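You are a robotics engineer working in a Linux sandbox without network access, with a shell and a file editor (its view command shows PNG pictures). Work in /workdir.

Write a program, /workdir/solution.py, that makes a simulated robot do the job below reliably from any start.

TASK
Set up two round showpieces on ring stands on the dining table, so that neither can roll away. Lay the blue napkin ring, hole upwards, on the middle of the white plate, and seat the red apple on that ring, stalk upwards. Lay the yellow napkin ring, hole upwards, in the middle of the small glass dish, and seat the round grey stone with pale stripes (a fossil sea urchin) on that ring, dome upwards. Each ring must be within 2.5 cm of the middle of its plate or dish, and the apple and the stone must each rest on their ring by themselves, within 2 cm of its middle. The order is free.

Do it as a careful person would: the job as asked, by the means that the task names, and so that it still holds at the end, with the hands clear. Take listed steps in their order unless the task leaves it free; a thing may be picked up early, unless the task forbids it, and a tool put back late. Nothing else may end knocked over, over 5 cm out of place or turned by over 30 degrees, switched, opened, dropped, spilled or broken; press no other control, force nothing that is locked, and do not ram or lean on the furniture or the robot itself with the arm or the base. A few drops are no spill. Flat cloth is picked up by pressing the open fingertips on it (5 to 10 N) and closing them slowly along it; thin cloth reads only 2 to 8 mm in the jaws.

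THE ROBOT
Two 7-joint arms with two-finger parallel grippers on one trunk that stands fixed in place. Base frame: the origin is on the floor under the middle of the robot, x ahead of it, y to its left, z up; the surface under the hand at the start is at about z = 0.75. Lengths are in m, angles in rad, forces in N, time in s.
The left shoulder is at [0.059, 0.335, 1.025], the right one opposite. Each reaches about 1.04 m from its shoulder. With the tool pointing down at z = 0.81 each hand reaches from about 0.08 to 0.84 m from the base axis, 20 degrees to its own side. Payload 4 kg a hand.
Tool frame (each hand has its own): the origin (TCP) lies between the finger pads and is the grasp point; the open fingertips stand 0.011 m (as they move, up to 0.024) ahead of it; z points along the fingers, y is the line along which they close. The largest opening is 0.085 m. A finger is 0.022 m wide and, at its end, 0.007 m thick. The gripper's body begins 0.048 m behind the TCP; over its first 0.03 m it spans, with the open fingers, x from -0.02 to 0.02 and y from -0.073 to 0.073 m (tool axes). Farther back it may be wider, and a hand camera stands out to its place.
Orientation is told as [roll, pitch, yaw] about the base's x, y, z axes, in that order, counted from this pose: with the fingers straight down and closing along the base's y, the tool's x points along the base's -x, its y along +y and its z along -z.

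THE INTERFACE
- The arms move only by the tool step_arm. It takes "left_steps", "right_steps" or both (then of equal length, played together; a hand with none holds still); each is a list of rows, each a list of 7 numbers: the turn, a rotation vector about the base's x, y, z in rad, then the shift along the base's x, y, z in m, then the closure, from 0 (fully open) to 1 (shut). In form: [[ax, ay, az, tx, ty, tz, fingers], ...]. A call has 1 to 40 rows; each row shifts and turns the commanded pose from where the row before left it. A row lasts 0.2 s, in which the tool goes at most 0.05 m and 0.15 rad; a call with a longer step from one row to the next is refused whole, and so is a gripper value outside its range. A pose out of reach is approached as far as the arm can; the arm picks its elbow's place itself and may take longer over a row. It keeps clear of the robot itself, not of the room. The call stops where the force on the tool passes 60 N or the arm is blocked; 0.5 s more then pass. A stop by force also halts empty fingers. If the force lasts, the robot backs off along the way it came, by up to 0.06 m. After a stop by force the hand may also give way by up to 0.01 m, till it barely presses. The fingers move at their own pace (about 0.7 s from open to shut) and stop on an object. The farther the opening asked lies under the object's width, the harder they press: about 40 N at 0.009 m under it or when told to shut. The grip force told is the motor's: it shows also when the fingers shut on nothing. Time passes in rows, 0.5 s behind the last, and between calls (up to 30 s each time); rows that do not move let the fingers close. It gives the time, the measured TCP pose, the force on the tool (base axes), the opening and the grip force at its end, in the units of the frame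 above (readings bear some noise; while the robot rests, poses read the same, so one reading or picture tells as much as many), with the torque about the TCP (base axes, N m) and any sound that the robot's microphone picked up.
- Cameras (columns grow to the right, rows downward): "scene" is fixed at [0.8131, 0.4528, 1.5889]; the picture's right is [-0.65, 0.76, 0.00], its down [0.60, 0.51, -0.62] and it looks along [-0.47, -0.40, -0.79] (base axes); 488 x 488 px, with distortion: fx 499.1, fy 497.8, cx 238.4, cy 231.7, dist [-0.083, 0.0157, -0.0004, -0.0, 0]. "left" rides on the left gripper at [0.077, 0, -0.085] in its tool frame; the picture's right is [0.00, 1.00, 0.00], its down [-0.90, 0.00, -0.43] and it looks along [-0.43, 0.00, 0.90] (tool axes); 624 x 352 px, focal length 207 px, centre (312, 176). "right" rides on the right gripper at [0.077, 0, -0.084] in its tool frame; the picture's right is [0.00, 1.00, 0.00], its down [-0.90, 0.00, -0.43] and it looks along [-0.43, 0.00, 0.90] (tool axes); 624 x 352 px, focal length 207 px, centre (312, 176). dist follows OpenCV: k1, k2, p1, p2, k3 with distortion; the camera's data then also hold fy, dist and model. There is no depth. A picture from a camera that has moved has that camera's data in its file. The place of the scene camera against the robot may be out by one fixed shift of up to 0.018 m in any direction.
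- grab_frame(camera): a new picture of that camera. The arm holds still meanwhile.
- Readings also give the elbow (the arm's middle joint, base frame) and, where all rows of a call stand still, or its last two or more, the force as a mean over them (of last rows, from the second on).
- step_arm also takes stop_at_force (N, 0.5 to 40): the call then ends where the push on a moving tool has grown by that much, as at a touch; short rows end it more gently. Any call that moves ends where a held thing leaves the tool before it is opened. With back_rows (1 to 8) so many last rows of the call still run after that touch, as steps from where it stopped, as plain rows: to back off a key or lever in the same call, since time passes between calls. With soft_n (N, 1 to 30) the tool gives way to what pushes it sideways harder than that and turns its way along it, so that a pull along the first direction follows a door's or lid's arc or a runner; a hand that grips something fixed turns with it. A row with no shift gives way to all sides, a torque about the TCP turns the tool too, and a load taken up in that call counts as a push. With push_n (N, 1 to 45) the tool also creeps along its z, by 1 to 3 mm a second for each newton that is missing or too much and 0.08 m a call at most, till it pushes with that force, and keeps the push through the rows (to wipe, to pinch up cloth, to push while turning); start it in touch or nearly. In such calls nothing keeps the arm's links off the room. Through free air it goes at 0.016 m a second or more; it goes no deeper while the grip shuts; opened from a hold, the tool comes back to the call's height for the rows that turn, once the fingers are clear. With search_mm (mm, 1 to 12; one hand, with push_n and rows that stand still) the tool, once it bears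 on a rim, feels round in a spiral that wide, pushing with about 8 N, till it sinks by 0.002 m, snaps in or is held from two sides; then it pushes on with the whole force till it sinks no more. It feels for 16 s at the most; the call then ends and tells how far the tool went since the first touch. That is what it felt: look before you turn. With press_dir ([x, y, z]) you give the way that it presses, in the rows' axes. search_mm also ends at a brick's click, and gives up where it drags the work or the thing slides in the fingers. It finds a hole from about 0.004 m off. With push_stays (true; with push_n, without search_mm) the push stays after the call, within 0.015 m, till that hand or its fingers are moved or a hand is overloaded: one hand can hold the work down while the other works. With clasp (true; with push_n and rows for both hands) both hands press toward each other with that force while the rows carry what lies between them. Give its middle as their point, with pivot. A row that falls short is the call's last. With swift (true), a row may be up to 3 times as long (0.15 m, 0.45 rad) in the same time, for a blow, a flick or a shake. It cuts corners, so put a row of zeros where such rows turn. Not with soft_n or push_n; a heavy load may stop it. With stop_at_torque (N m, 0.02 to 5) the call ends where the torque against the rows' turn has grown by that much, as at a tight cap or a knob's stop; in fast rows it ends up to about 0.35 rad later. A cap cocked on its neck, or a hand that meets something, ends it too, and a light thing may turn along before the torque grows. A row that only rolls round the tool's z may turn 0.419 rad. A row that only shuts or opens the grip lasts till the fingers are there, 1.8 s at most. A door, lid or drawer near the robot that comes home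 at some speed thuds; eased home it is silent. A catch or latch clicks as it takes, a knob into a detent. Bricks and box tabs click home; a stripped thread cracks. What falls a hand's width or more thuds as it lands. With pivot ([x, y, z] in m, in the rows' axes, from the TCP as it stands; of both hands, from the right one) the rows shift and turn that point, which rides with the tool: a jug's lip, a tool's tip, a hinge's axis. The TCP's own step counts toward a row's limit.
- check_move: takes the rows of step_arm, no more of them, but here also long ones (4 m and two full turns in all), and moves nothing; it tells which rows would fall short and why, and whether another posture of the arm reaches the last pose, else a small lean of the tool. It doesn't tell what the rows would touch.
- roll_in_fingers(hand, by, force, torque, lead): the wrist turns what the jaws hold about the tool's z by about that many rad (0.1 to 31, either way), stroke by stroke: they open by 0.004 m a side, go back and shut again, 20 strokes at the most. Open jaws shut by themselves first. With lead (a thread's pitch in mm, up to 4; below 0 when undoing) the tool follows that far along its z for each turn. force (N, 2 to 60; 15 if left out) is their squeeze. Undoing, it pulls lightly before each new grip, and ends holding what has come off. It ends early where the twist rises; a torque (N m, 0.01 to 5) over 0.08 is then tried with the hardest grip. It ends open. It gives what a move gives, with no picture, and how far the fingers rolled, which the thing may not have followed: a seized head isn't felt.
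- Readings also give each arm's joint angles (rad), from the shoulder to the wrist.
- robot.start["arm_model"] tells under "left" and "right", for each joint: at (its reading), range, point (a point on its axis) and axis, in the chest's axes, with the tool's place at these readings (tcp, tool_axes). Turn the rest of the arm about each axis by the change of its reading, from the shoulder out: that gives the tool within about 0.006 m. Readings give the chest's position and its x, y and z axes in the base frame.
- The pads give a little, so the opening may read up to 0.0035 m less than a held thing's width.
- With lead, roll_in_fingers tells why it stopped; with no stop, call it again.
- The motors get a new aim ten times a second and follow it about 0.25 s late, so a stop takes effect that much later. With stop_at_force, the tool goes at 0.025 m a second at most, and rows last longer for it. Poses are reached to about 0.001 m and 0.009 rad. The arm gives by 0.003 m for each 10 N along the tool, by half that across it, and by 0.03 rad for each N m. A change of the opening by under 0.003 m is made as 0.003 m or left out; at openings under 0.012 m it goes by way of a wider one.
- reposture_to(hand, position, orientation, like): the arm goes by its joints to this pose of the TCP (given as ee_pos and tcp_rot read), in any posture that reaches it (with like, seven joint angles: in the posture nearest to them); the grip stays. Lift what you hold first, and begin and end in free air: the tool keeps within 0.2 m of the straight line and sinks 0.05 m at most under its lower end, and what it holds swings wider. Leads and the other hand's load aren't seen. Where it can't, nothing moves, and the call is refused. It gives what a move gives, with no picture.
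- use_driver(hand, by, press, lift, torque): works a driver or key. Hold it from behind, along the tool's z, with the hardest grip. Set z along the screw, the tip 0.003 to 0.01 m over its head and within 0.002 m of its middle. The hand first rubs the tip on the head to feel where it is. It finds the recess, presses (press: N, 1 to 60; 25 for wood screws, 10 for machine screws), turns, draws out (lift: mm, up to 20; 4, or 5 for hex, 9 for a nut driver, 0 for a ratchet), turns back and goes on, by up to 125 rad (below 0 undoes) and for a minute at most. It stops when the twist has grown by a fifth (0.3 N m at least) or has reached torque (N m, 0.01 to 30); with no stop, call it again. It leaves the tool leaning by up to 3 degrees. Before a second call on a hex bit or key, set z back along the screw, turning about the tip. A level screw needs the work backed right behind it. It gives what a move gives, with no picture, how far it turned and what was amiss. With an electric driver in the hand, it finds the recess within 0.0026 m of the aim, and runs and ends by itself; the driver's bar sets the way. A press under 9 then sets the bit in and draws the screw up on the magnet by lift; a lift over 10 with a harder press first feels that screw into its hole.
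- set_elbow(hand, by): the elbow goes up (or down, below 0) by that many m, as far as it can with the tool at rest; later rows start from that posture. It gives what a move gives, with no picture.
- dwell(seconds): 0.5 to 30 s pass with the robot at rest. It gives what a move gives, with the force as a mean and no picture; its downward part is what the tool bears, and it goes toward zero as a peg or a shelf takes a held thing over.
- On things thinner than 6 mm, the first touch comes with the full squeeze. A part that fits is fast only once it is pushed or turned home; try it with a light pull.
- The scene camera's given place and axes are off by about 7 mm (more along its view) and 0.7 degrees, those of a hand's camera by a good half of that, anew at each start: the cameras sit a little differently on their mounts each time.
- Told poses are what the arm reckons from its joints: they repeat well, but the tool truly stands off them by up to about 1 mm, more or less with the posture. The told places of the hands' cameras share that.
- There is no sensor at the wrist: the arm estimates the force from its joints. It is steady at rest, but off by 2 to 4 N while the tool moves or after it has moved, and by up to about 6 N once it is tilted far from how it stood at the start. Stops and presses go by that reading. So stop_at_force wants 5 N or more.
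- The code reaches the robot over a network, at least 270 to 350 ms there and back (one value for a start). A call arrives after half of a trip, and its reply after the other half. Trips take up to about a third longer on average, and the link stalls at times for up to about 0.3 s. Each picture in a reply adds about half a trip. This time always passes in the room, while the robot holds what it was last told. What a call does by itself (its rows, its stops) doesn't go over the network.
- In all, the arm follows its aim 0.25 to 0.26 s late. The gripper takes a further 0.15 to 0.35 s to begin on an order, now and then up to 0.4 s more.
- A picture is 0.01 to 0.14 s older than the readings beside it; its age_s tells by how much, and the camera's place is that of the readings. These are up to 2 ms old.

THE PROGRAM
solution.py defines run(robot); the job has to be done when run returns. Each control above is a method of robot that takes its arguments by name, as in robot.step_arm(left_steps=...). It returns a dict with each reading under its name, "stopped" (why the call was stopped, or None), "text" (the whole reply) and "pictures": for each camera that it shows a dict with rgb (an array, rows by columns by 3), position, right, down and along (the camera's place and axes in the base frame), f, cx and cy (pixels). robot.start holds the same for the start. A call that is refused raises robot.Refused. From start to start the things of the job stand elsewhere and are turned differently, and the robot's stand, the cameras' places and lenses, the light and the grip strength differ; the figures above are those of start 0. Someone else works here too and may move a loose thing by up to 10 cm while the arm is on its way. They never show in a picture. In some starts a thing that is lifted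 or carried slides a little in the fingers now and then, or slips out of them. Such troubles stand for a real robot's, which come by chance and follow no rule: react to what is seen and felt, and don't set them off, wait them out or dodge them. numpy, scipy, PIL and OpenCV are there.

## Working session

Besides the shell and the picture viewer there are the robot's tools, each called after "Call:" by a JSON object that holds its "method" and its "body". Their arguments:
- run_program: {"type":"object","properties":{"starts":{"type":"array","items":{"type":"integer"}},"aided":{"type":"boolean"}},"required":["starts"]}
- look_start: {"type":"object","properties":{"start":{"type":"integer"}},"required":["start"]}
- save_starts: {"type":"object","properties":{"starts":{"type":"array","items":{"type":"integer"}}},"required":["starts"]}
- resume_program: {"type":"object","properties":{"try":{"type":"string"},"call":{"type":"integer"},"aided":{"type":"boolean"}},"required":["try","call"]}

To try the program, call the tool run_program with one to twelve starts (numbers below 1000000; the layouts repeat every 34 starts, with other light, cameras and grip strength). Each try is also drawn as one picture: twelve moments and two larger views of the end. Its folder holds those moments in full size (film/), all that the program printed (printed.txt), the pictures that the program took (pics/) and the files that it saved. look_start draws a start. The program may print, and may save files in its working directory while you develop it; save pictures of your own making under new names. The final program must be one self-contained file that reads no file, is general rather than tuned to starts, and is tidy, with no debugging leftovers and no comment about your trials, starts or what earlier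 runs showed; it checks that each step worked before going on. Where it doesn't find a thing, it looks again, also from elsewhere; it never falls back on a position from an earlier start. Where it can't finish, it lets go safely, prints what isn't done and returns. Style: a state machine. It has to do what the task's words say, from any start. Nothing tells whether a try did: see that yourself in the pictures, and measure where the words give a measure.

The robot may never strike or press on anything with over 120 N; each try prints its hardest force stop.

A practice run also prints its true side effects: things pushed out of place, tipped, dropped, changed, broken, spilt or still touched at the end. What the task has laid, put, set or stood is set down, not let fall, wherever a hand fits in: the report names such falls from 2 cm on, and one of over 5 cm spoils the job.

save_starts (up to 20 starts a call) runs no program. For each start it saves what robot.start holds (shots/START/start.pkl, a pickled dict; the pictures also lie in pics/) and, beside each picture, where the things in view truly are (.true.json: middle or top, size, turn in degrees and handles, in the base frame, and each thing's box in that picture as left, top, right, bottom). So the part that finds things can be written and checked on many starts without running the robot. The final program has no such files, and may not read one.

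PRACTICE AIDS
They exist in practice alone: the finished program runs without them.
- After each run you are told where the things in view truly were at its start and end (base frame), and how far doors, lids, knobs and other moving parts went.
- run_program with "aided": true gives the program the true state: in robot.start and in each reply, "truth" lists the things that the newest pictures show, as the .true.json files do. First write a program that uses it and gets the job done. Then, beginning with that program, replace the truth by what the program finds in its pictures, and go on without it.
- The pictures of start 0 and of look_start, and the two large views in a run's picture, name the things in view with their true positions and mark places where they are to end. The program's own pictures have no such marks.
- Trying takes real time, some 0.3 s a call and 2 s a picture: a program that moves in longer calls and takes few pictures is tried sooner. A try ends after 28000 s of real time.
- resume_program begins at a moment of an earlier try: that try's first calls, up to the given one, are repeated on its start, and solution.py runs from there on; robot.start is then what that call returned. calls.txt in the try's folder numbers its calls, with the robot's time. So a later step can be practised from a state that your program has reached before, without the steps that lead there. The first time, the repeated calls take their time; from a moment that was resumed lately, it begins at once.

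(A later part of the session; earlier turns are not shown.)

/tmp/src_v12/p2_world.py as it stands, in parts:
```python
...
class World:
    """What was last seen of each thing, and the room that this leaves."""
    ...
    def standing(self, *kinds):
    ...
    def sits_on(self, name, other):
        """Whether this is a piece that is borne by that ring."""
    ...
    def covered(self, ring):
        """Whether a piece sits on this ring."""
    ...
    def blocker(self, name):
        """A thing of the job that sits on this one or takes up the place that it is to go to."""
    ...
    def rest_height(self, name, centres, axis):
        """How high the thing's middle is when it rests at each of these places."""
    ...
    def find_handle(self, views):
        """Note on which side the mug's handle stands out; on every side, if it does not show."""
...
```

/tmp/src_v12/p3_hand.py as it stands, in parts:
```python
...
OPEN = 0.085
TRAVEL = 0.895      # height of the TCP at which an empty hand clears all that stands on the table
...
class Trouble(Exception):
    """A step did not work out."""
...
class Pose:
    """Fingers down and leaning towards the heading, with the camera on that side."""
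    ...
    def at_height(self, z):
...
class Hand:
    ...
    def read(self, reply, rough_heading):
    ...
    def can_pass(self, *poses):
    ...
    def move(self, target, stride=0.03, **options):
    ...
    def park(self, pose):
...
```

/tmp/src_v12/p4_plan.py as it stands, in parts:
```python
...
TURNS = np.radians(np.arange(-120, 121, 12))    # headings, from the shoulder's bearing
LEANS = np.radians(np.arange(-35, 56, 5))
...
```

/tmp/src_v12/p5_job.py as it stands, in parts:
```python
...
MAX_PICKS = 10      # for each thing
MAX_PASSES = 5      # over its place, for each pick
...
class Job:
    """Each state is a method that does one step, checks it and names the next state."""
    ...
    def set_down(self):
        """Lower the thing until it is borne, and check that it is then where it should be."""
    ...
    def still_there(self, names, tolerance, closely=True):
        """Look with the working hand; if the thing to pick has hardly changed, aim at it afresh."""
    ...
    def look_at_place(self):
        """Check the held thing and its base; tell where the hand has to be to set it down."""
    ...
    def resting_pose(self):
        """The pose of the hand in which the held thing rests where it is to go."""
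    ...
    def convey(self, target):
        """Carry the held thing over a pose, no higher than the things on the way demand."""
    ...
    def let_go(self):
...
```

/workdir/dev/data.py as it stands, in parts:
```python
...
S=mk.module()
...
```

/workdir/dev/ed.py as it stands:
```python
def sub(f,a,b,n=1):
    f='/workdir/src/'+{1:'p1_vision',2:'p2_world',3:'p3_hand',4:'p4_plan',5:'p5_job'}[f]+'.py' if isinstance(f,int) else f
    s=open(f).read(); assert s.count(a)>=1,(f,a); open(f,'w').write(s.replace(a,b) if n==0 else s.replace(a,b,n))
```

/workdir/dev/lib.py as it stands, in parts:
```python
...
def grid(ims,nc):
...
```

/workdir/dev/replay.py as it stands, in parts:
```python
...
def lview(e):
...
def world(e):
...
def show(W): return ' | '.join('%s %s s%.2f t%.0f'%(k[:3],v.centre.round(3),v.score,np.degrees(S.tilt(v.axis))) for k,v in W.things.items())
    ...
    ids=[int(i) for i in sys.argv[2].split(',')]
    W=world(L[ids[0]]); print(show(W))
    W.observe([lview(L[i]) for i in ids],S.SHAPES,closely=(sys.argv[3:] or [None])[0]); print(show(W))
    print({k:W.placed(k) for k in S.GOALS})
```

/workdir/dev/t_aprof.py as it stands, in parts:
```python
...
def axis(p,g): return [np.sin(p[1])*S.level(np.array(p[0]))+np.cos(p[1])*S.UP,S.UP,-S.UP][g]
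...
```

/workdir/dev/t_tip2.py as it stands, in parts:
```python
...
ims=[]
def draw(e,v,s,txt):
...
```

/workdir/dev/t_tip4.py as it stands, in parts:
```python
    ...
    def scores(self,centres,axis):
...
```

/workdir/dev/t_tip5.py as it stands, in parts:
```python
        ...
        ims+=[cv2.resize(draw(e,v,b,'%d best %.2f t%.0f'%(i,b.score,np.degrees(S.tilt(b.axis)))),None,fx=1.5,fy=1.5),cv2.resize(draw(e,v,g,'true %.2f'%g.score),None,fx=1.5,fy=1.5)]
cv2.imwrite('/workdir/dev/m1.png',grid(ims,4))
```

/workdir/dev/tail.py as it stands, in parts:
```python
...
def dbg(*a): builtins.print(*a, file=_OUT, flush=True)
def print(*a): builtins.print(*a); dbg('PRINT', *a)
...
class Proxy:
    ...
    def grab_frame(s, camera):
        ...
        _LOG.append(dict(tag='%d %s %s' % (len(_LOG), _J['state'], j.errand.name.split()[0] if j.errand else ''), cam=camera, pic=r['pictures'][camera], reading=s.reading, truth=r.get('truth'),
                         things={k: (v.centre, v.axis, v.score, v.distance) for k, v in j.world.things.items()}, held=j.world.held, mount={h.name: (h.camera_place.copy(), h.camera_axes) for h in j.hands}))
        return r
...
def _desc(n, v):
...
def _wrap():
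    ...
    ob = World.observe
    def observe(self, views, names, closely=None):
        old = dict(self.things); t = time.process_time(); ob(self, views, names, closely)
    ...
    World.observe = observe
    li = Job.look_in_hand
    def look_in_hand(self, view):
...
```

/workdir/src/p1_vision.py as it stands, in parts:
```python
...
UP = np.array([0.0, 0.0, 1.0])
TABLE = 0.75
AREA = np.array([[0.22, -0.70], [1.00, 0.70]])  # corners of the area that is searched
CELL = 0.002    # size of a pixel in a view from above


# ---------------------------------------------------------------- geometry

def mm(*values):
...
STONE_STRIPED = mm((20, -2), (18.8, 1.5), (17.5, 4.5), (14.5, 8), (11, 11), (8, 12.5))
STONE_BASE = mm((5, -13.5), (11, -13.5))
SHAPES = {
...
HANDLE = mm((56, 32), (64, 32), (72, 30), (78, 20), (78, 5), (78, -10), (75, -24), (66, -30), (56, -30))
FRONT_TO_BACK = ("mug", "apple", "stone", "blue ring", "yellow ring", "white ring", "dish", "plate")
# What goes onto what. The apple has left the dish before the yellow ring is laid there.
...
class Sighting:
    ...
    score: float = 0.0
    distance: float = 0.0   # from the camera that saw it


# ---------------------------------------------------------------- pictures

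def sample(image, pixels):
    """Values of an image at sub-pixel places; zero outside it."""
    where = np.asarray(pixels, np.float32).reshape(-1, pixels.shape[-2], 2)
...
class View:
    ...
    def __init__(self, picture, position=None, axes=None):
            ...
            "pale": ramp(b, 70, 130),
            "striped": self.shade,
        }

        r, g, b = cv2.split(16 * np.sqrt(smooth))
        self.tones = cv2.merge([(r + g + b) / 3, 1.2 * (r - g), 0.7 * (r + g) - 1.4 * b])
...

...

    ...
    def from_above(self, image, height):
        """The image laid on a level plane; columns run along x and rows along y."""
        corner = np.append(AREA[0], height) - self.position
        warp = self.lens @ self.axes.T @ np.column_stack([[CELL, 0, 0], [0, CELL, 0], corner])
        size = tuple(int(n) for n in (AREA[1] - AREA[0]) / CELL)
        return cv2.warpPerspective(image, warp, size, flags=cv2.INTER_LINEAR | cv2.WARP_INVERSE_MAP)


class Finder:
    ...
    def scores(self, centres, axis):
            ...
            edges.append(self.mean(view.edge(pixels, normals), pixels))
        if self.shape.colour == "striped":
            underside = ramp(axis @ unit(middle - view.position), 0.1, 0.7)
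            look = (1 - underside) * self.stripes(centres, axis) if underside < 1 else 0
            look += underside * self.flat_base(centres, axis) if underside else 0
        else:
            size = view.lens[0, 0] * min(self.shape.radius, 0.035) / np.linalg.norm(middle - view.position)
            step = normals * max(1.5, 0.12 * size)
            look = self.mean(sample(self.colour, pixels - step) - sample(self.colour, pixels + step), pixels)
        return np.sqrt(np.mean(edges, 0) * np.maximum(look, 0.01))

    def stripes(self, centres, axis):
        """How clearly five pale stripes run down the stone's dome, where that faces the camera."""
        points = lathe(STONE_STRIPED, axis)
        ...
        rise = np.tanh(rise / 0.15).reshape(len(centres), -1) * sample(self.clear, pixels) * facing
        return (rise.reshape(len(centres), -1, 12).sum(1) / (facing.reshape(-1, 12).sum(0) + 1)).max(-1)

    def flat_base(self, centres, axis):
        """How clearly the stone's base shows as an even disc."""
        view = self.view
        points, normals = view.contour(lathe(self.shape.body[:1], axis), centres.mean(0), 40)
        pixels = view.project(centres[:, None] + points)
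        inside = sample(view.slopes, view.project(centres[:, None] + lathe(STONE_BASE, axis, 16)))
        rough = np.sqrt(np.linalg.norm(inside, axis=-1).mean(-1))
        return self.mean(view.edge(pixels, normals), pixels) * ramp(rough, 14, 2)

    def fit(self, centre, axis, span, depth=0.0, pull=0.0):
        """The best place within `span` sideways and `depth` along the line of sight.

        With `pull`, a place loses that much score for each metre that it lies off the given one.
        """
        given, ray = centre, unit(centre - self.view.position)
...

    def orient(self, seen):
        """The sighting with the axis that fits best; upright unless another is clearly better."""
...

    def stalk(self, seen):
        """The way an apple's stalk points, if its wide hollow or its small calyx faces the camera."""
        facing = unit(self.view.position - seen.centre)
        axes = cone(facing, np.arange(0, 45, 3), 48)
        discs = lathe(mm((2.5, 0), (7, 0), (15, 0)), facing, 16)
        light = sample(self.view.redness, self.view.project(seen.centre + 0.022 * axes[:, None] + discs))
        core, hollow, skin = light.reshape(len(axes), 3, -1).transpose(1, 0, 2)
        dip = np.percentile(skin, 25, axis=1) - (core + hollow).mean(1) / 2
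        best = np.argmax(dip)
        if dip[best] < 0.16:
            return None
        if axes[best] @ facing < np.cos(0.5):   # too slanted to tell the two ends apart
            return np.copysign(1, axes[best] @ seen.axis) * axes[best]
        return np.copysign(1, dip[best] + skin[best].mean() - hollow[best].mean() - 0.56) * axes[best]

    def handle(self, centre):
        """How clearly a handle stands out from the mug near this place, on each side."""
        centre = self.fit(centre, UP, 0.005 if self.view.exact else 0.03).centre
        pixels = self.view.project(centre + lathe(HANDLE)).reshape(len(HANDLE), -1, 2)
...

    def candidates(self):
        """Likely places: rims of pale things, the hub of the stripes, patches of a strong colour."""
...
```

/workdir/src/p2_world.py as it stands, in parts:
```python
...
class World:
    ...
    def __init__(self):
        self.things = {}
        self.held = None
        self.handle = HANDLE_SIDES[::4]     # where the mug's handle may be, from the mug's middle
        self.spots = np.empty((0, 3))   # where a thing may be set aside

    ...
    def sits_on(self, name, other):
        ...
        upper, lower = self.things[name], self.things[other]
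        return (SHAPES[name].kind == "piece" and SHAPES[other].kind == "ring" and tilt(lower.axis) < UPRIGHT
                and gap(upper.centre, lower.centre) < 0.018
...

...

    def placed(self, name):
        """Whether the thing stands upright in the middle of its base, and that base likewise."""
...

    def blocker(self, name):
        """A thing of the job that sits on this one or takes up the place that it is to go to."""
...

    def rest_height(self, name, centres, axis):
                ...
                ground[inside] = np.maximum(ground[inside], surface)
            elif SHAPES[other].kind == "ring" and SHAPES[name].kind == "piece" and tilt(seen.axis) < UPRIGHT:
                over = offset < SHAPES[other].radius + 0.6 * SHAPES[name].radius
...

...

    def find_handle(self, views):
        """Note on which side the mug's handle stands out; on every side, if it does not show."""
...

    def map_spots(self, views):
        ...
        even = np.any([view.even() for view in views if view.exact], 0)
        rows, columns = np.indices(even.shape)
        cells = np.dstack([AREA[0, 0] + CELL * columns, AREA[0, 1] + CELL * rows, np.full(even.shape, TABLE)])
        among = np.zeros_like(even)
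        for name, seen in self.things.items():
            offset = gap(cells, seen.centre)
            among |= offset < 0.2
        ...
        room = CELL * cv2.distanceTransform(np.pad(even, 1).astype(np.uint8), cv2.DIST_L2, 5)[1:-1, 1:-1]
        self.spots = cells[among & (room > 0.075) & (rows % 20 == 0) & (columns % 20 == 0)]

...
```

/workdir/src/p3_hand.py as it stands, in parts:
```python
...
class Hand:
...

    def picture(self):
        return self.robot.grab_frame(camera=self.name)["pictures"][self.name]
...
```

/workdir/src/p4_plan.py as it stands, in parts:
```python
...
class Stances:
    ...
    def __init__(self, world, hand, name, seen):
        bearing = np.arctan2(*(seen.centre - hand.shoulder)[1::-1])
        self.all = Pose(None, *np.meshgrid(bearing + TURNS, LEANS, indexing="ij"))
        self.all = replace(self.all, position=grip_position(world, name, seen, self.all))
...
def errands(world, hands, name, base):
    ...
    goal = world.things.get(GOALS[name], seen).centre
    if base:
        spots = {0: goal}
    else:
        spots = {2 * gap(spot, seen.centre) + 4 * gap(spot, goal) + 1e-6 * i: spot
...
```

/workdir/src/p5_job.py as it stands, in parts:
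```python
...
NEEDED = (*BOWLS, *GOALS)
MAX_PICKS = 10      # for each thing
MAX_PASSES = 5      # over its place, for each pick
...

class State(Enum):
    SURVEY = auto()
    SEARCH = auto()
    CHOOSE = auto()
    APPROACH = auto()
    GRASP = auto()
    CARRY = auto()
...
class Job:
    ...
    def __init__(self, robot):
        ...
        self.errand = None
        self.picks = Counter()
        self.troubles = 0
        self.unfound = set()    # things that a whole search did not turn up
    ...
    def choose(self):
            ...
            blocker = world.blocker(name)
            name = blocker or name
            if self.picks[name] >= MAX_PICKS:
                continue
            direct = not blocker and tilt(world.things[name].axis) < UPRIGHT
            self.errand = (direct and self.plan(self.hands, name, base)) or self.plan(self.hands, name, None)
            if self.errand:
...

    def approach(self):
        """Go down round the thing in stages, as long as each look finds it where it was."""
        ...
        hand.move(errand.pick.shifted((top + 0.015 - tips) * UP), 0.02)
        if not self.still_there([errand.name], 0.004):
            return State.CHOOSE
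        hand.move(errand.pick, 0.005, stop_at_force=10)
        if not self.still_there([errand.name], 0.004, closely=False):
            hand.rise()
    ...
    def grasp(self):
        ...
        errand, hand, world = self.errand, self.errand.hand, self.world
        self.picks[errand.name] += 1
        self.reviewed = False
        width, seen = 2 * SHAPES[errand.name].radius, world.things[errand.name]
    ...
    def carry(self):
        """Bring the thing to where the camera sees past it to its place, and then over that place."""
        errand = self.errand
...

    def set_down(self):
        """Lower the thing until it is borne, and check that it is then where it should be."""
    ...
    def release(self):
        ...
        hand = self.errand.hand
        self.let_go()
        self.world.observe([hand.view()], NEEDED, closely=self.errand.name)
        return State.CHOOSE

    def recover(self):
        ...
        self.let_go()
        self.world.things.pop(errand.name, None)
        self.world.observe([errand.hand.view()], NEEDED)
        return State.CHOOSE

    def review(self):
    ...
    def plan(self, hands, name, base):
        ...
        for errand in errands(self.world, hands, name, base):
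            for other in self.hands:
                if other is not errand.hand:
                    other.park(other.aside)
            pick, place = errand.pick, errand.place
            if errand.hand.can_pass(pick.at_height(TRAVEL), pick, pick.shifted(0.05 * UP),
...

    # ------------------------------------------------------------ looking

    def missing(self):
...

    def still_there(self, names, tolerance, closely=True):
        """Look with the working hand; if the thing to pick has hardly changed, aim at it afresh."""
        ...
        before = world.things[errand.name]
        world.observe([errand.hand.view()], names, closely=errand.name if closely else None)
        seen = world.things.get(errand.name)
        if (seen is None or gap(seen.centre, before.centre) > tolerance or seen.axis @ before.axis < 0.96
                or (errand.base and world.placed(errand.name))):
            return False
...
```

```bash
cd /workdir && cat > /tmp/e3.py <<'EOF'
import sys,re; sys.path.insert(0,'/workdir/dev')
from ed import sub
def between(f,a,b,new):
    f='/workdir/src/'+{1:'p1_vision',2:'p2_world',3:'p3_hand',4:'p4_plan',5:'p5_job'}[f]+'.py'; s=open(f).read()
    i=s.index(a); j=s.index(b,i) if b else len(s); open(f,'w').write(s[:i]+new+s[j:])
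sub(1,'STONE_BASE = mm((5, -13.5), (11, -13.5))','STONE_BASE = mm((3, -13.5), (7, -13.5), (10.5, -13.5), (13.5, -13.5))')
sub(1,'''    distance: float = 0.0   # from the camera that saw it
''','''    distance: float = 0.0   # from the camera that saw it
    checked: bool = False   # the axis has been seen, not just assumed

    @property
    def tipped(self):
        return tilt(self.axis) > UPRIGHT
''')
sub(1,'''            underside = ramp(axis @ unit(middle - view.position), 0.1, 0.7)
            look = (1 - underside) * self.stripes(centres, axis) if underside < 1 else 0
            look += underside * self.flat_base(centres, axis) if underside else 0
''','''            look = self.stripes(centres, axis) + self.flat_base(centres, axis)
''')
sub(1,"(facing.reshape(-1, 12).sum(0) + 1)","(facing.reshape(-1, 12).sum(0) + 2)")
between(1,'    def flat_base(','    def fit(','''    def flat_base(self, centres, axis):
        """How clearly the stone's base shows as an even disc, if it faces the camera."""
        view = self.view
        facing = ramp(axis @ unit(centres.mean(0) - view.position), 0.1, 0.7)
        if not facing:
            return 0.0
        points, normals = view.contour(lathe(self.shape.body[:1], axis), centres.mean(0), 40)
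        border = view.project(centres[:, None] + points)
        disc = view.project(centres[:, None] + lathe(STONE_BASE, axis, 24))
        rough = np.sqrt(np.linalg.norm(sample(view.slopes, disc), axis=-1).mean(-1))
        plain = ramp(rough, 12, 3) * (1 - sample(view.vivid, disc).mean(-1))
        return 1.1 * facing * plain * self.mean(view.edge(border, normals), border)

''')
sub(1,'''            "striped": self.shade,
        }
''','''            "striped": self.shade,
        }
        self.vivid = np.max([self.colours[colour] for colour in ("red", "yellow", "blue")], 0)
''')
between(1,'    def orient(','    def handle(','''    def stalk(self, seen):
        """The way an apple's stalk points, if one of its ends faces the camera, and how squarely it does."""
        facing = unit(self.view.position - seen.centre)
        axes = cone(facing, np.arange(0, 45, 3), 48)
        discs = lathe(mm((2.5, 0), (7, 0), (15, 0)), facing, 16)
        pixels = self.view.project(seen.centre + 0.022 * axes[:, None] + discs)
        core, hollow, skin = sample(self.view.redness, pixels).reshape(len(axes), 3, -1).transpose(1, 0, 2)
        dip = (np.percentile(skin, 25, axis=1) - (core + hollow).mean(1) / 2) * sample(self.clear, pixels).min(1)
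        best = np.argmax(dip)
        if dip[best] < 0.16:
            return None, 0.0
        # The hollow round the stalk is wider and darker than the calyx, but only a square look shows that.
        squareness, sign = axes[best] @ facing, dip[best] + skin[best].mean() - hollow[best].mean() - 0.56
        if squareness < np.cos(0.5) and seen.checked:
            sign = axes[best] @ seen.axis
        return np.copysign(1, sign) * axes[best], squareness

''')
between(1,'    def candidates(',None,'''    def candidates(self, tipped):
        """Likely places: rims of pale things, patches of a strong colour, the stone's stripes or edges."""
        view, shape = self.view, self.shape
        stone = shape.colour == "striped"
        rim, rise = shape.body[-1] if shape.colour == "pale" or (stone and not tipped) else (shape.radius, 0.005)
        height = TABLE + shape.half_height + rise
        clear = view.from_above(self.clear, height)
        reach = int(shape.radius / CELL) + 8
        y, x = np.mgrid[-reach:reach + 1, -reach:reach + 1] * CELL
        radius, angle = np.hypot(x, y), np.arctan2(y, x)

        def match(layer, weight, wave=1):
            return cv2.filter2D(layer * clear, -1, weight * wave / weight.sum())

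        def patch(layer):
            return match(layer, radius < rim) - match(layer, radius > rim + 0.005)

        if stone and not tipped:
            lines = cv2.morphologyEx(view.from_above(view.shade, height), cv2.MORPH_TOPHAT, np.ones((5, 5)))
            lines, band = ramp(lines, 0.03, 0.2), (radius > rim) & (radius < 0.75 * shape.radius)
            response = np.hypot(match(lines, band, np.cos(5 * angle)), match(lines, band, np.sin(5 * angle)))
        elif stone or shape.colour == "pale":
            found = slopes(view.from_above(view.tones, height))
            strength = np.sqrt(np.linalg.norm(found, axis=2)) + 1e-3
            straight, slanted = np.moveaxis(found, 2, 0) / (strength * (strength + 10))
            band = np.exp(-((radius - rim) / 0.003) ** 2)
            response = match(straight, band, np.cos(2 * angle)) + match(slanted, band, np.sin(2 * angle))
            if stone:
                response += patch(strength / (strength + 10)) - match(view.from_above(view.vivid, height), radius < rim)
        else:
            response = patch(view.from_above(self.colour, height))
        peaks = (response >= cv2.dilate(response, np.ones((11, 11)))) & (response > 0.03)
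        rows, columns = np.nonzero(peaks)
        best = np.argsort(-response[rows, columns])[:12 if stone else 5]
        return [np.append(AREA[0] + CELL * np.array([columns[i], rows[i]]), height - rise) for i in best]


def meet(finders, centre, axis, span):
    """Fit a thing in each view, and put it where the lines of sight to these fits meet."""
    fits = [finder.fit(centre, axis, span, 0.008) for finder in finders]
    rays = [unit(seen.centre - finder.view.position) for seen, finder in zip(fits, finders)]
    weights = [(seen.score ** 2 + 1e-6) * (1.01 * np.eye(3) - np.outer(ray, ray)) for seen, ray in zip(fits, rays)]
    centre = np.linalg.solve(sum(weights), sum(weight @ seen.centre for weight, seen in zip(weights, fits)))
    return Sighting(centre, axis, np.mean([seen.score for seen in fits]), min(seen.distance for seen in fits))


def best_axis(finders, centre, axes, span):
    """The best sighting near a place with one of these axes."""
    steps = np.linspace(-span, span, 9)
    around = centre + lattice(steps, steps, [0])
    likely = sorted(axes, key=lambda axis: -sum(finder.scores(around, axis).max() for finder in finders))
    return max((meet(finders, centre, axis, span) for axis in likely[:3]), key=lambda seen: seen.score)


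def orient(finders, seen):
    """The sighting with the axis that the views agree on; upright unless another is clearly better."""
    name, upright = finders[0].name, meet(finders, seen.centre, UP, 0.008)
    if name == "apple":
        best = replace(upright, axis=seen.axis, checked=seen.checked)
        stalk, _ = max((finder.stalk(best) for finder in finders), key=lambda found: found[1])
        axes = [stalk] if stalk is not None else [axis for axis in level(turns(32)) if axis @ seen.axis > -0.05]
        best = best_axis(finders, upright.centre, axes, 0.006)
        return best if best.tipped else upright
    tilts = np.arange(22.5, 181 if name == "stone" else 91, 22.5)
    axes = np.vstack([cone(UP, [angle], int(1 + 16 * np.sin(np.radians(angle)))) for angle in tilts])
    best = best_axis(finders, seen.centre, axes, 0.012)
    for spread in (10, 5):
        best = best_axis(finders, best.centre, [best.axis, *cone(best.axis, [spread], 8)], 0.004)
    if name != "stone":
        best = replace(best, axis=np.copysign(1, best.axis[2]) * best.axis)
    return best if best.tipped and best.score > upright.score + 0.03 else upright
''')

# ---- world
sub(2,'tilt(lower.axis) < UPRIGHT','not lower.tipped')
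sub(2,'and tilt(seen.axis) < UPRIGHT:','and not seen.tipped:')
between(2,'    def placed(','    def blocker(','''    def in_place(self, name):
        """Whether the thing stands in the middle of its base, whichever way up."""
        base = GOALS[name]
        return (name in self.things and name != self.held and self.placed(base)
                and gap(self.things[name].centre, self.things[base].centre) < CENTRED
                and (base in BOWLS or self.sits_on(name, base)))

    def placed(self, name):
        """Whether the thing has been seen to stand upright in its place, and its base likewise."""
        if name not in GOALS:
            return name in self.things
        return self.in_place(name) and self.things[name].checked and not self.things[name].tipped

''')
between(2,'    def observe(','    def find_handle(','''    def finders(self, views, name):
        in_front = [other for other in (*FRONT_TO_BACK[:FRONT_TO_BACK.index(name)], self.held) if other in self.things]
        return [Finder(view, name, view.without(map(self.solid, in_front))) for view in views]

    def note(self, name, seen):
        if seen:
            self.things[name] = seen
        else:
            self.things.pop(name, None)

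    def observe(self, views, names, closely=None):
        """Check these things against new pictures, one of them from close by."""
        for name in names:
            known = self.things.get(name)
            if name != self.held and not (known and SHAPES[name].kind == "ring" and self.covered(name)):
                finders = self.finders(views, name)
                self.note(name, self.confirm(finders, known, name == closely) if known else self.search(finders))

    def inspect(self, views, name):
        """Settle how a thing lies, from views from several sides."""
        known = self.things[name]
        finders = [finder for finder in self.finders(views, name) if finder.showing(known.centre) > 0.7]
        seen = orient(finders, orient(finders, known)) if finders else None
        self.note(name, replace(seen, checked=True) if seen and seen.score > SHAPES[name].least - 0.12 else None)

    def confirm(self, finders, known, closely):
        """The sighting that holds now: the old one, a better one, one elsewhere, or None."""
        plain = [finder for finder in finders
                 if finder.view.exact and finder.showing(known.centre, known.axis) > 0.6]
        if not plain:
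            return known
        judge = closely and not known.checked
        seen = max((self.locate(finder, known, judge) for finder in plain), key=lambda s: s.score)
        seen = replace(seen, checked=known.checked or (judge and not seen.tipped))
        allowance = 0.15 if seen.checked and seen.tipped else 0.0
        if seen.score < 0.7 - 2 * allowance:
            elsewhere = self.search(finders, upright_only=seen.score > 0.5)
            if elsewhere and elsewhere.score > seen.score + 0.1:
                return elsewhere
        if seen.score < plain[0].shape.least - 0.12 - allowance:
            return None
        moved = gap(seen.centre, known.centre) > 0.03 * seen.distance
        return seen if closely or moved or seen.distance < known.distance + 0.03 else known

    def search(self, finders, upright_only=False):
        """The place in the whole area that the pictures agree on best, or None."""
        name, shape, found = finders[0].name, finders[0].shape, []
        rivals = [(seen.centre, 0.75 * (shape.radius + SHAPES[other].radius))
                  for other, seen in self.standing(shape.kind).items() if other != name]
        for tipped in (False,) if upright_only or name not in GOALS else (False, True):
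            for finder in finders:
                for centre in finder.candidates(tipped):
                    seen = self.locate(finder, Sighting(centre, UP), judge=tipped)
                    if (seen.score > shape.least and finder.showing(seen.centre, seen.axis) > 0.5
                            and all(gap(seen.centre, rival) > room for rival, room in rivals)):
                        found.append(seen)
            if any(seen.score > 0.68 for seen in found):
                break

        def agreement(seen):
            return sum(finder.fit(seen.centre, seen.axis, 0.025).score for finder in finders
                       if finder.showing(seen.centre, seen.axis) > 0.4) - seen.distance

        return max(found, key=agreement, default=None)

    def locate(self, finder, guess, judge=False):
        """Fit near a guess, if need be with a new axis, and slide along the line of sight to where it rests."""
        seen = finder.fit(guess.centre, guess.axis, 0.01, 0.015)
        if judge:
            seen = orient([finder], guess if finder.name == "stone" else seen)
        ray = seen.centre - finder.view.position
        rises = TABLE + np.arange(0.01, 0.08, 0.0005) - seen.centre[2]
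        centres = seen.centre + rises[:, None] * ray / ray[2]
        if guess.checked and guess.tipped:
            heights = np.full(len(centres), guess.centre[2])
        else:
            heights = self.rest_height(finder.name, centres, seen.axis)
        best = np.argmin(np.abs(heights - centres[:, 2]) + 0.2 * np.abs(rises))
        resting = finder.fit(np.append(centres[best, :2], heights[best]), seen.axis, 0.003)
        return seen if seen.score > resting.score + 0.12 and seen.distance < 0.25 else resting

''')

# ---- plan
sub(4,'''    if base:
        spots = {0: goal}
''','''    if base or (name == "stone" and tilt(seen.axis) > 2.5):
        spots = {0: goal}   # turned halfway over, the stone stays on its side only in its ring
''')

# ---- job
sub(5,'MAX_PICKS = 10      # for each thing','MAX_GOES = 25       # at each thing')
sub(5,'''

class State(Enum):''','''# Places to look at one thing from: how far beyond it and to its left, and the lean in degrees.
ROUND = ((-0.03, 0, 25), (0.10, 0, 5), (-0.03, 0.18, 25), (-0.17, 0, 45), (-0.03, -0.18, 25))


class State(Enum):''')
sub(5,'''    CHOOSE = auto()
''','''    CHOOSE = auto()
    INSPECT = auto()
''')
sub(5,'''        self.picks = Counter()
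''','''        self.subject = None     # the thing that is being dealt with
        self.goes = Counter()
''')
sub(5,'''            name = blocker or name
            if self.picks[name] >= MAX_PICKS:
                continue
            direct = not blocker and tilt(world.things[name].axis) < UPRIGHT
''','''            name = self.subject = blocker or name
            seen = world.things[name]
            self.goes[name] += 1
            if self.goes[name] > MAX_GOES:
                continue
            if not seen.checked and (seen.tipped or world.in_place(name)):
                return State.INSPECT
            direct = not blocker and not seen.tipped
''')
sub(5,'''    def approach(self):''','''    def inspect(self):
        """Look from several sides at a thing that has fallen or does not seem to stand upright."""
        centre = self.world.things[self.subject].centre
        hand = min(self.hands, key=lambda hand: gap(hand.shoulder, centre))
        self.make_way(hand)
        hand.opening = OPEN
        hand.rise()
        bearing, views = hand.bearing(centre), []
        for beyond, left, lean in ROUND:
            position = centre + beyond * level(bearing) + left * level(bearing + np.pi / 2)
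            pose = Pose(position, bearing, np.radians(lean)).at_height(TRAVEL)
            if hand.can_pass(pose):
                hand.move(pose)
                views.append(hand.view())
        self.world.inspect(views, self.subject)
        return State.CHOOSE

    def approach(self):''')
sub(5,'''        self.picks[errand.name] += 1
''','')
sub(5,'''        if not self.still_there([errand.name], 0.004, closely=False):''','''        if not self.still_there([errand.name], 0.004):''')
between(5,'        """Bring the thing to where the camera sees past','    def set_down(','''        """Bring the thing over its place, and check that this is still where it was."""
        errand = self.errand
        errand.passes += 1
        if errand.passes > MAX_PASSES:
            raise Trouble(f"the {errand.name} does not come to the middle of its place")
        place = self.resting_pose()
        self.convey(place)
        return State.SET_DOWN if gap(self.look_at_place(), place.position) < 0.012 else State.CARRY

''')
sub(5,'''            for other in self.hands:
                if other is not errand.hand:
                    other.park(other.aside)
''','''            self.make_way(errand.hand)
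''')
sub(5,'''    # ------------------------------------------------------------ looking
''','''    def make_way(self, hand):
        for other in self.hands:
            if other is not hand:
                other.park(other.aside)

    # ------------------------------------------------------------ looking
''')
sub(5,'def still_there(self, names, tolerance, closely=True):','def still_there(self, names, tolerance):')
sub(5,'closely=errand.name if closely else None)','closely=errand.name)')
sub(5,'''        if (seen is None or gap(seen.centre, before.centre) > tolerance or seen.axis @ before.axis < 0.96
                or (errand.base and world.placed(errand.name))):''','''        if (seen is None or not seen.checked or gap(seen.centre, before.centre) > tolerance
                or (errand.base and world.placed(errand.name))):''')
sub(3,'''    def picture(self):''','''    def bearing(self, point):
        return np.arctan2(*(point - self.shoulder)[1::-1])

    def picture(self):''')
sub(4,'''        bearing = np.arctan2(*(seen.centre - hand.shoulder)[1::-1])
        self.all = Pose(None, *np.meshgrid(bearing + TURNS, LEANS, indexing="ij"))''','''        self.all = Pose(None, *np.meshgrid(hand.bearing(seen.centre) + TURNS, LEANS, indexing="ij"))''')
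sub('/workdir/dev/tail.py','(v.centre, v.axis, v.score, v.distance)','(v.centre, v.axis, v.score, v.distance, v.checked)')
sub('/workdir/dev/tail.py',"""    li = Job.look_in_hand""","""    ins = World.inspect
    def inspect(self, views, name):
        t = time.process_time(); ins(self, views, name); s = self.things.get(name)
        dbg('PRINT  #%d inspected n%d %.1fs' % (len(_LOG) - 1, len(views), time.process_time() - t), _desc(name, s), s and np.round(s.axis, 2))
    World.inspect = inspect
    li = Job.look_in_hand""")
EOF
python3 /tmp/e3.py && for a in "012_start8 82" "012_start8 83,84,85" "012_start11 76" "012_start11 77,78,79" "012_start13 96" "012_start13 97,98,99"; do echo "== $a"; ( time python3 dev/replay.py $a ) 2>&1 | grep -v '^$\|user\|sys' | tail -3 | cut -c1-420; done
```

```text
== 012_start8 82
pla [ 0.454 -0.011  0.761] s0.57 t0 | dis [0.651 0.135 0.766] s0.75 t0 | mug [ 0.552 -0.158  0.8  ] s0.50 t0 | whi [ 0.601 -0.349  0.763] s0.88 t0 | blu [ 0.455 -0.015  0.768] s0.82 t0 | app [ 0.453 -0.016  0.814] s0.80 t0 | yel [0.664 0.132 0.77 ] s0.69 t0 | sto [0.657 0.141 0.756] s0.78 t134
{'blue ring': False, 'apple': False, 'yellow ring': np.False_, 'stone': np.False_}
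real	0m4.926s
== 012_start8 83,84,85
pla [ 0.454 -0.011  0.761] s0.57 t0 | dis [0.651 0.135 0.766] s0.75 t0 | mug [ 0.552 -0.159  0.8  ] s0.53 t0 | whi [ 0.601 -0.35   0.763] s0.88 t0 | blu [ 0.455 -0.015  0.768] s0.82 t0 | app [ 0.453 -0.016  0.814] s0.80 t0 | yel [0.663 0.133 0.768] s0.87 t0 | sto [0.651 0.145 0.8  ] s0.68 t103
{'blue ring': False, 'apple': False, 'yellow ring': np.False_, 'stone': np.False_}
real	0m14.387s
== 012_start11 76
pla [0.455 0.04  0.761] s0.74 t0 | dis [0.641 0.18  0.766] s0.87 t0 | mug [ 0.55  -0.107  0.8  ] s0.48 t0 | whi [ 0.6   -0.299  0.763] s0.83 t0 | blu [0.454 0.038 0.768] s0.83 t0 | app [0.454 0.037 0.814] s0.80 t0 | yel [0.651 0.187 0.768] s0.67 t0 | sto [0.646 0.194 0.76 ] s0.76 t144
{'blue ring': False, 'apple': False, 'yellow ring': np.False_, 'stone': np.False_}
real	0m5.080s
== 012_start11 77,78,79
pla [0.455 0.04  0.761] s0.74 t0 | dis [0.641 0.18  0.766] s0.87 t0 | mug [ 0.55  -0.107  0.8  ] s0.48 t0 | whi [ 0.599 -0.299  0.763] s0.84 t0 | blu [0.454 0.038 0.768] s0.83 t0 | app [0.454 0.037 0.814] s0.80 t0 | yel [0.65  0.188 0.768] s0.86 t0 | sto [0.61  0.174 0.774] s0.53 t109
{'blue ring': False, 'apple': False, 'yellow ring': np.False_, 'stone': np.False_}
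real	0m15.159s
== 012_start13 96
pla [ 0.506 -0.011  0.761] s0.72 t0 | dis [0.691 0.13  0.766] s0.75 t0 | mug [ 0.602 -0.158  0.8  ] s0.60 t0 | whi [ 0.651 -0.349  0.763] s0.67 t0 | blu [ 0.509 -0.013  0.768] s0.82 t0 | app [ 0.511 -0.013  0.814] s0.77 t0 | yel [0.692 0.13  0.767] s0.82 t0 | sto [0.672 0.037 0.787] s0.79 t152
{'blue ring': False, 'apple': False, 'yellow ring': False, 'stone': False}
real	0m4.740s
== 012_start13 97,98,99
pla [ 0.506 -0.011  0.761] s0.72 t0 | dis [0.691 0.13  0.766] s0.75 t0 | mug [ 0.601 -0.158  0.8  ] s0.60 t0 | whi [ 0.651 -0.349  0.763] s0.70 t0 | blu [ 0.509 -0.013  0.768] s0.82 t0 | app [ 0.511 -0.013  0.814] s0.77 t0 | yel [0.692 0.13  0.767] s0.82 t0 | sto [0.664 0.027 0.764] s0.61 t167
{'blue ring': False, 'apple': False, 'yellow ring': False, 'stone': False}
real	0m14.610s
```

```bash
cd /workdir && cat > /tmp/e4.py <<'EOF'
import sys,re; sys.path.insert(0,'/workdir/dev')
from ed import sub
sub(1,'''        if self.shape.colour == "striped":
            look = self.stripes(centres, axis) + self.flat_base(centres, axis)
        else:
            size = view.lens[0, 0] * min(self.shape.radius, 0.035) / np.linalg.norm(middle - view.position)
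            step = normals * max(1.5, 0.12 * size)
            look =''','''        size = view.lens[0, 0] * min(self.shape.radius, 0.035) / np.linalg.norm(middle - view.position)
        step = normals * max(1.5, 0.12 * size)
        if self.shape.colour == "striped":
            grey = ramp(self.mean(sample(view.vivid, pixels - step), pixels), 0.6, 0.2)
            look = grey * (self.stripes(centres, axis) + self.flat_base(centres, axis))
        else:
            look =''')
sub(1,'("mug", "apple", "stone", "blue ring", "yellow ring", "white ring", "dish", "plate")','("mug", "apple", "blue ring", "white ring", "stone", "yellow ring", "dish", "plate")')
EOF
python3 /tmp/e4.py && for a in "012_start8 82" "012_start8 83,84,85" "012_start11 76" "012_start11 77,78,79" "012_start13 96" "012_start13 97,98,99"; do echo "== $a"; ( time python3 dev/replay.py $a ) 2>&1 | grep -v '^$\|user\|sys\|^{' | tail -2 | sed 's/.*| sto/sto/'; done
```

```text
== 012_start8 82
sto [0.619 0.135 0.771] s0.63 t100
real	0m5.078s
== 012_start8 83,84,85
sto [ 0.31  -0.397  0.767] s0.67 t120
real	0m14.922s
== 012_start11 76
sto [0.611 0.172 0.773] s0.56 t113
real	0m5.065s
== 012_start11 77,78,79
sto [0.61  0.174 0.774] s0.53 t109
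real	0m15.171s
== 012_start13 96
sto [0.672 0.037 0.787] s0.79 t152
real	0m5.166s
== 012_start13 97,98,99
sto [0.664 0.027 0.764] s0.61 t167
real	0m15.152s
```

```bash
cd /workdir && python3 - <<'EOF'
import sys; sys.path.insert(0,'/workdir/dev')
from ed import sub
sub(2,"return seen if seen.score > resting.score + 0.12 and seen.distance < 0.25 else resting","aloft = seen.score > resting.score + 0.12 and seen.distance < 0.25 and not seen.tipped\n        return seen if aloft else resting")
EOF
cat > dev/t_srch.py <<'EOF'
from t_tip2 import *
L=pickle.load(open('/workdir/runs/'+sys.argv[1]+'/log.pkl','rb')); ids=[int(i) for i in sys.argv[2].split(',')]
W=world(L[ids[0]]); views=[lview(L[i]) for i in ids]; W.things.pop('stone',None); W.observe(views,['yellow ring'])
print([t for t in L[ids[0]]['truth'] if 'fossil' in t['name']])
F=W.finders(views,'stone'); ims=[]
for f,i in zip(F,ids):
    for c in f.candidates(True):
        s=W.locate(f,S.Sighting(c,S.UP),True)
        if s.score>0.42:
            ag=[round(float(g.fit(s.centre,s.axis,0.025).score),2) for g in F if g.showing(s.centre,s.axis)>0.4]
            print(i,c,s.centre,'s%.2f t%.0f'%(s.score,np.degrees(S.tilt(s.axis))),'show %.2f'%f.showing(s.centre,s.axis),ag)
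            e=dict(L[i]); 
            ims.append(draw(e,f.view,s,'%d %.2f'%(i,s.score)))
cv2.imwrite('/workdir/dev/m1.png',grid(ims,7))
EOF
python3 dev/t_srch.py 012_start8 83,84,85
```

```text
[{'name': 'fossil sea urchin', 'centre': [0.619, 0.135, 0.773], 'size': [0.042, 0.042, 0.027], 'yaw': 94.0, 'tilt': 100, 'foot_top_z': [0.747, 0.799]}]
83 [0.57   0.562  0.7635] [0.566  0.5637 0.7645] s0.48 t154 show 1.00 [0.48]
83 [0.544  0.616  0.7635] [0.5617 0.5989 0.7644] s0.51 t168 show 1.00 [0.51]
83 [0.584  0.558  0.7635] [0.5736 0.5607 0.7704] s0.46 t95 show 1.00 [0.46]
83 [0.76   0.606  0.7635] [0.7542 0.5903 0.7701] s0.45 t97 show 1.00 [0.46]
83 [0.608  0.55   0.7635] [0.6043 0.5554 0.7696] s0.49 t100 show 1.00 [0.49]
83 [0.844  0.584  0.7635] [0.8518 0.5876 0.7668] s0.59 t121 show 0.67 [0.59]
83 [0.506  0.07   0.7635] [0.5097 0.0843 0.786 ] s0.45 t163 show 1.00 [0.45, 0.26, 0.3]
83 [0.558  0.502  0.7635] [0.5515 0.5051 0.766 ] s0.59 t128 show 1.00 [0.59]
84 [ 0.32   -0.374   0.7635] [ 0.3149 -0.3732  0.7716] s0.51 t85 show 0.68 [0.51, 0.45]
84 [ 0.32   -0.27    0.7635] [ 0.3129 -0.2858  0.7691] s0.57 t102 show 0.68 [0.57, 0.14]
84 [ 0.32   -0.392   0.7635] [ 0.3099 -0.3978  0.7674] s0.66 t117 show 0.65 [0.66, 0.49]
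84 [ 0.318  -0.288   0.7635] [ 0.3117 -0.2818  0.7694] s0.57 t100 show 0.65 [0.57, 0.12]
84 [ 0.32   -0.414   0.7635] [ 0.3101 -0.3973  0.7671] s0.67 t120 show 0.65 [0.67, 0.53]
84 [ 0.322  -0.434   0.7635] [ 0.313  -0.4407  0.767 ] s0.50 t119 show 0.42 [0.5, 0.34]
84 [ 0.32   -0.214   0.7635] [ 0.3132 -0.2135  0.7652] s0.51 t138 show 0.68 [0.51, 0.32]
84 [0.316  0.194  0.7635] [0.3126 0.1832 0.7644] s0.48 t164 show 0.63 [0.48, 0.26]
84 [ 0.32   -0.196   0.7635] [ 0.3123 -0.207   0.7681] s0.49 t107 show 0.68 [0.49, 0.27]
85 [ 0.546  -0.234   0.7635] [ 0.5383 -0.2285  0.7711] s0.51 t90 show 0.46 [0.12, 0.51]
85 [0.326  0.404  0.7635] [0.3238 0.4063 0.7711] s0.68 t90 show 0.75 [0.68]
85 [0.668  0.136  0.7635] [0.6673 0.1405 0.7991] s0.46 t112 show 1.00 [0.12, 0.14, 0.46]
85 [0.22   0.022  0.7635] [0.223  0.0365 0.7643] s0.50 t173 show 1.00 [0.5]
85 [0.274  0.304  0.7635] [0.2843 0.2954 0.7647] s0.58 t144 show 1.00 [0.58]
85 [0.624  0.138  0.7635] [0.6235 0.1385 0.7746] s0.51 t93 show 1.00 [0.54, 0.47, 0.51]
85 [ 0.256  -0.458   0.7635] [ 0.2597 -0.4477  0.7722] s0.48 t72 show 1.00 [0.48]
85 [ 0.324  -0.232   0.7635] [ 0.3208 -0.2225  0.7658] s0.46 t128 show 1.00 [0.31, 0.46]
85 [0.302  0.308  0.7635] [0.3023 0.3097 0.7652] s0.48 t138 show 1.00 [0.48]
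85 [ 0.324  -0.25    0.7635] [ 0.3198 -0.2546  0.7644] s0.46 t170 show 1.00 [0.42, 0.46]
85 [0.388  0.286  0.7635] [0.3717 0.297  0.7645] s0.48 t153 show 1.00 [0.21, 0.48]
```

View /workdir/dev/m1.png

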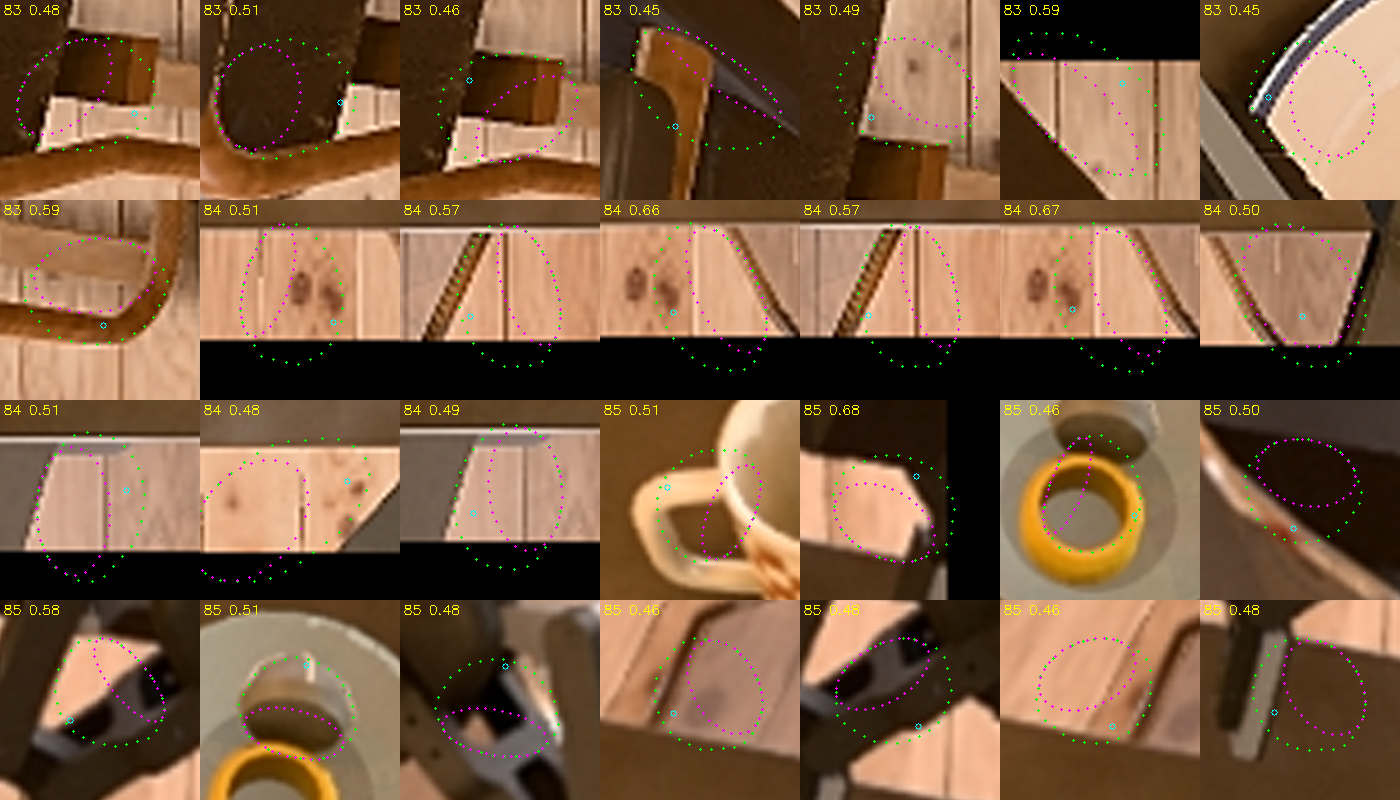

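```bash
cd /workdir && python3 - <<'EOF'
import sys; sys.path.insert(0,'/workdir/dev')
from ed import sub
sub(1,'''    def candidates(self, tipped):
        """Likely places: rims of pale things, patches of a strong colour, the stone's stripes or edges."""
        view, shape = self.view, self.shape
        stone = shape.colour == "striped"
        rim, rise = shape.body[-1] if shape.colour == "pale" or (stone and not tipped) else (shape.radius, 0.005)
''','''    def candidates(self, fell_at=None):
        """Likely places: rims of pale things, patches of a strong colour, the hub of the stone's stripes.

        A stone that fell may hide its stripes, and is sought as a round patch of edges near that place.
        """
        view, shape = self.view, self.shape
        striped = shape.colour == "striped" and fell_at is None
        rim, rise = shape.body[-1] if striped or shape.colour == "pale" else (shape.radius, 0.005)
''')
sub(1,"        if stone and not tipped:\n","        if striped:\n")
sub(1,'''        elif stone or shape.colour == "pale":
''','''        elif shape.colour in ("pale", "striped"):
''')
sub(1,'''            if stone:
                response += patch(strength / (strength + 10)) - match(view.from_above(view.vivid, height), radius < rim)
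''','''            if fell_at is not None:
                response += patch(strength / (strength + 10))
                response *= gap(CELLS, fell_at) < 0.15
''')
sub(1,'''        rows, columns = np.nonzero(peaks)
        best = np.argsort(-response[rows, columns])[:12 if stone else 5]
        return [np.append(AREA[0] + CELL * np.array([columns[i], rows[i]]), height - rise) for i in best]
''','''        best = np.argsort(-response[peaks])[:12 if shape.colour == "striped" else 5]
        return CELLS[peaks][best] + shape.half_height * UP
''')
sub(1,'''AREA = np.array([[0.22, -0.70], [1.00, 0.70]])  # corners of the area that is searched
CELL = 0.002    # size of a pixel in a view from above
''','''CELL = 0.002
# The area that is searched, as points at the table's height; columns run along x and rows along y.
CELLS = np.dstack(np.meshgrid(np.arange(0.22, 1.0, CELL), np.arange(-0.7, 0.7, CELL), TABLE))
''')
sub(1,'''        """The image laid on a level plane; columns run along x and rows along y."""
        corner = np.append(AREA[0], height) - self.position
''','''        """The image laid on a level plane, with one pixel for each cell."""
        corner = np.append(CELLS[0, 0, :2], height) - self.position
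''')
sub(1,'''        size = tuple(int(n) for n in (AREA[1] - AREA[0]) / CELL)
        return cv2.warpPerspective(image, warp, size, flags''','''        return cv2.warpPerspective(image, warp, CELLS.shape[1::-1], flags''')
sub(2,'''        rows, columns = np.indices(even.shape)
        cells = np.dstack([AREA[0, 0] + CELL * columns, AREA[0, 1] + CELL * rows, np.full(even.shape, TABLE)])
''','')
sub(2,'offset = gap(cells, seen.centre)','offset = gap(CELLS, seen.centre)')
sub(2,'self.spots = cells[among & (room > 0.075) & (rows % 20 == 0) & (columns % 20 == 0)]','self.spots = CELLS[::20, ::20][(among & (room > 0.075))[::20, ::20]]')
sub(2,'''        self.held = None
''','''        self.held = None
        self.lost_at = {}   # where each thing was when it last went missing
''')
sub(2,'''        else:
            self.things.pop(name, None)

    def observe''','''        elif name in self.things:
            self.lost_at[name] = self.things.pop(name).centre

    def observe''')
sub(2,'''            elsewhere = self.search(finders, upright_only=seen.score > 0.5)
''','''            elsewhere = self.search(finders, known.centre if seen.score < 0.5 else None)
''')
sub(2,'''self.note(name, self.confirm(finders, known, name == closely) if known else self.search(finders))''','''self.note(name, self.confirm(finders, known, name == closely) if known
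                          else self.search(finders, self.lost_at.get(name)))''')
sub(2,'''    def search(self, finders, upright_only=False):
        """The place in the whole area that the pictures agree on best, or None."""''','''    def search(self, finders, lost_at):
        """The place that the pictures agree on best, or None. A thing that was lost may have tipped over."""''')
sub(2,'''        for tipped in (False,) if upright_only or name not in GOALS else (False, True):
            for finder in finders:
                for centre in finder.candidates(tipped):
                    seen = self.locate(finder, Sighting(centre, UP), judge=tipped)
''','''        for fell_at in [None, lost_at] if name in GOALS and lost_at is not None else [None]:
            for finder in finders:
                for centre in finder.candidates(fell_at):
                    seen = self.locate(finder, Sighting(centre, UP), judge=fell_at is not None)
''')
sub(5,'''        self.let_go()
        self.world.things.pop(errand.name, None)
''','''        self.world.things.pop(errand.name, None)
        self.world.lost_at[errand.name] = errand.hand.pose.position
        self.let_go()
''')
sub('/workdir/dev/replay.py',"W=world(L[ids[0]]); print(show(W))","W=world(L[ids[0]]); print(show(W))\n    for k in S.GOALS:\n        if k not in W.things: W.lost_at[k]=np.array([e for e in L[:ids[0]+1] if 'recover' in e['tag']][-1]['reading'][[e for e in L[:ids[0]+1] if 'recover' in e['tag']][-1]['cam']+'_ee_pos'])")
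EOF
python3 -c "
import sys; sys.path.insert(0,'dev'); from data import S; print(S.CELLS.shape,S.CELLS[0,0],S.CELLS[-1,-1])"
for a in "012_start8 82" "012_start8 83,84,85" "012_start11 76" "012_start11 77,78,79" "012_start13 96" "012_start13 97,98,99"; do echo "== $a"; ( time python3 dev/replay.py $a ) 2>&1 | grep -v '^$\|user\|sys\|^{' | tail -2 | sed 's/.*| sto/sto/'; done
```

```text
(700, 390, 3) [ 0.22 -0.7   0.75] [0.998 0.698 0.75 ]
== 012_start8 82
pla [ 0.454 -0.011  0.761] s0.57 t0 | dis [0.651 0.135 0.766] s0.75 t0 | mug [ 0.552 -0.158  0.8  ] s0.50 t0 | whi [ 0.601 -0.349  0.763] s0.88 t0 | blu [ 0.455 -0.015  0.768] s0.82 t0 | app [ 0.453 -0.016  0.814] s0.80 t0 | yel [0.663 0.133 0.768] s0.87 t0
real	0m6.593s
== 012_start8 83,84,85
sto [0.62  0.134 0.776] s0.56 t97
real	0m19.627s
== 012_start11 76
pla [0.455 0.04  0.761] s0.74 t0 | dis [0.641 0.18  0.766] s0.87 t0 | mug [ 0.55  -0.107  0.8  ] s0.48 t0 | whi [ 0.6   -0.299  0.763] s0.83 t0 | blu [0.454 0.038 0.768] s0.83 t0 | app [0.454 0.037 0.814] s0.80 t0 | yel [0.65  0.188 0.768] s0.86 t0
real	0m6.994s
== 012_start11 77,78,79
sto [0.61  0.174 0.774] s0.53 t109
real	0m21.610s
== 012_start13 96
sto [0.667 0.034 0.765] s0.62 t152
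real	0m7.242s
== 012_start13 97,98,99
sto [0.664 0.027 0.764] s0.61 t167
real	0m22.363s
```

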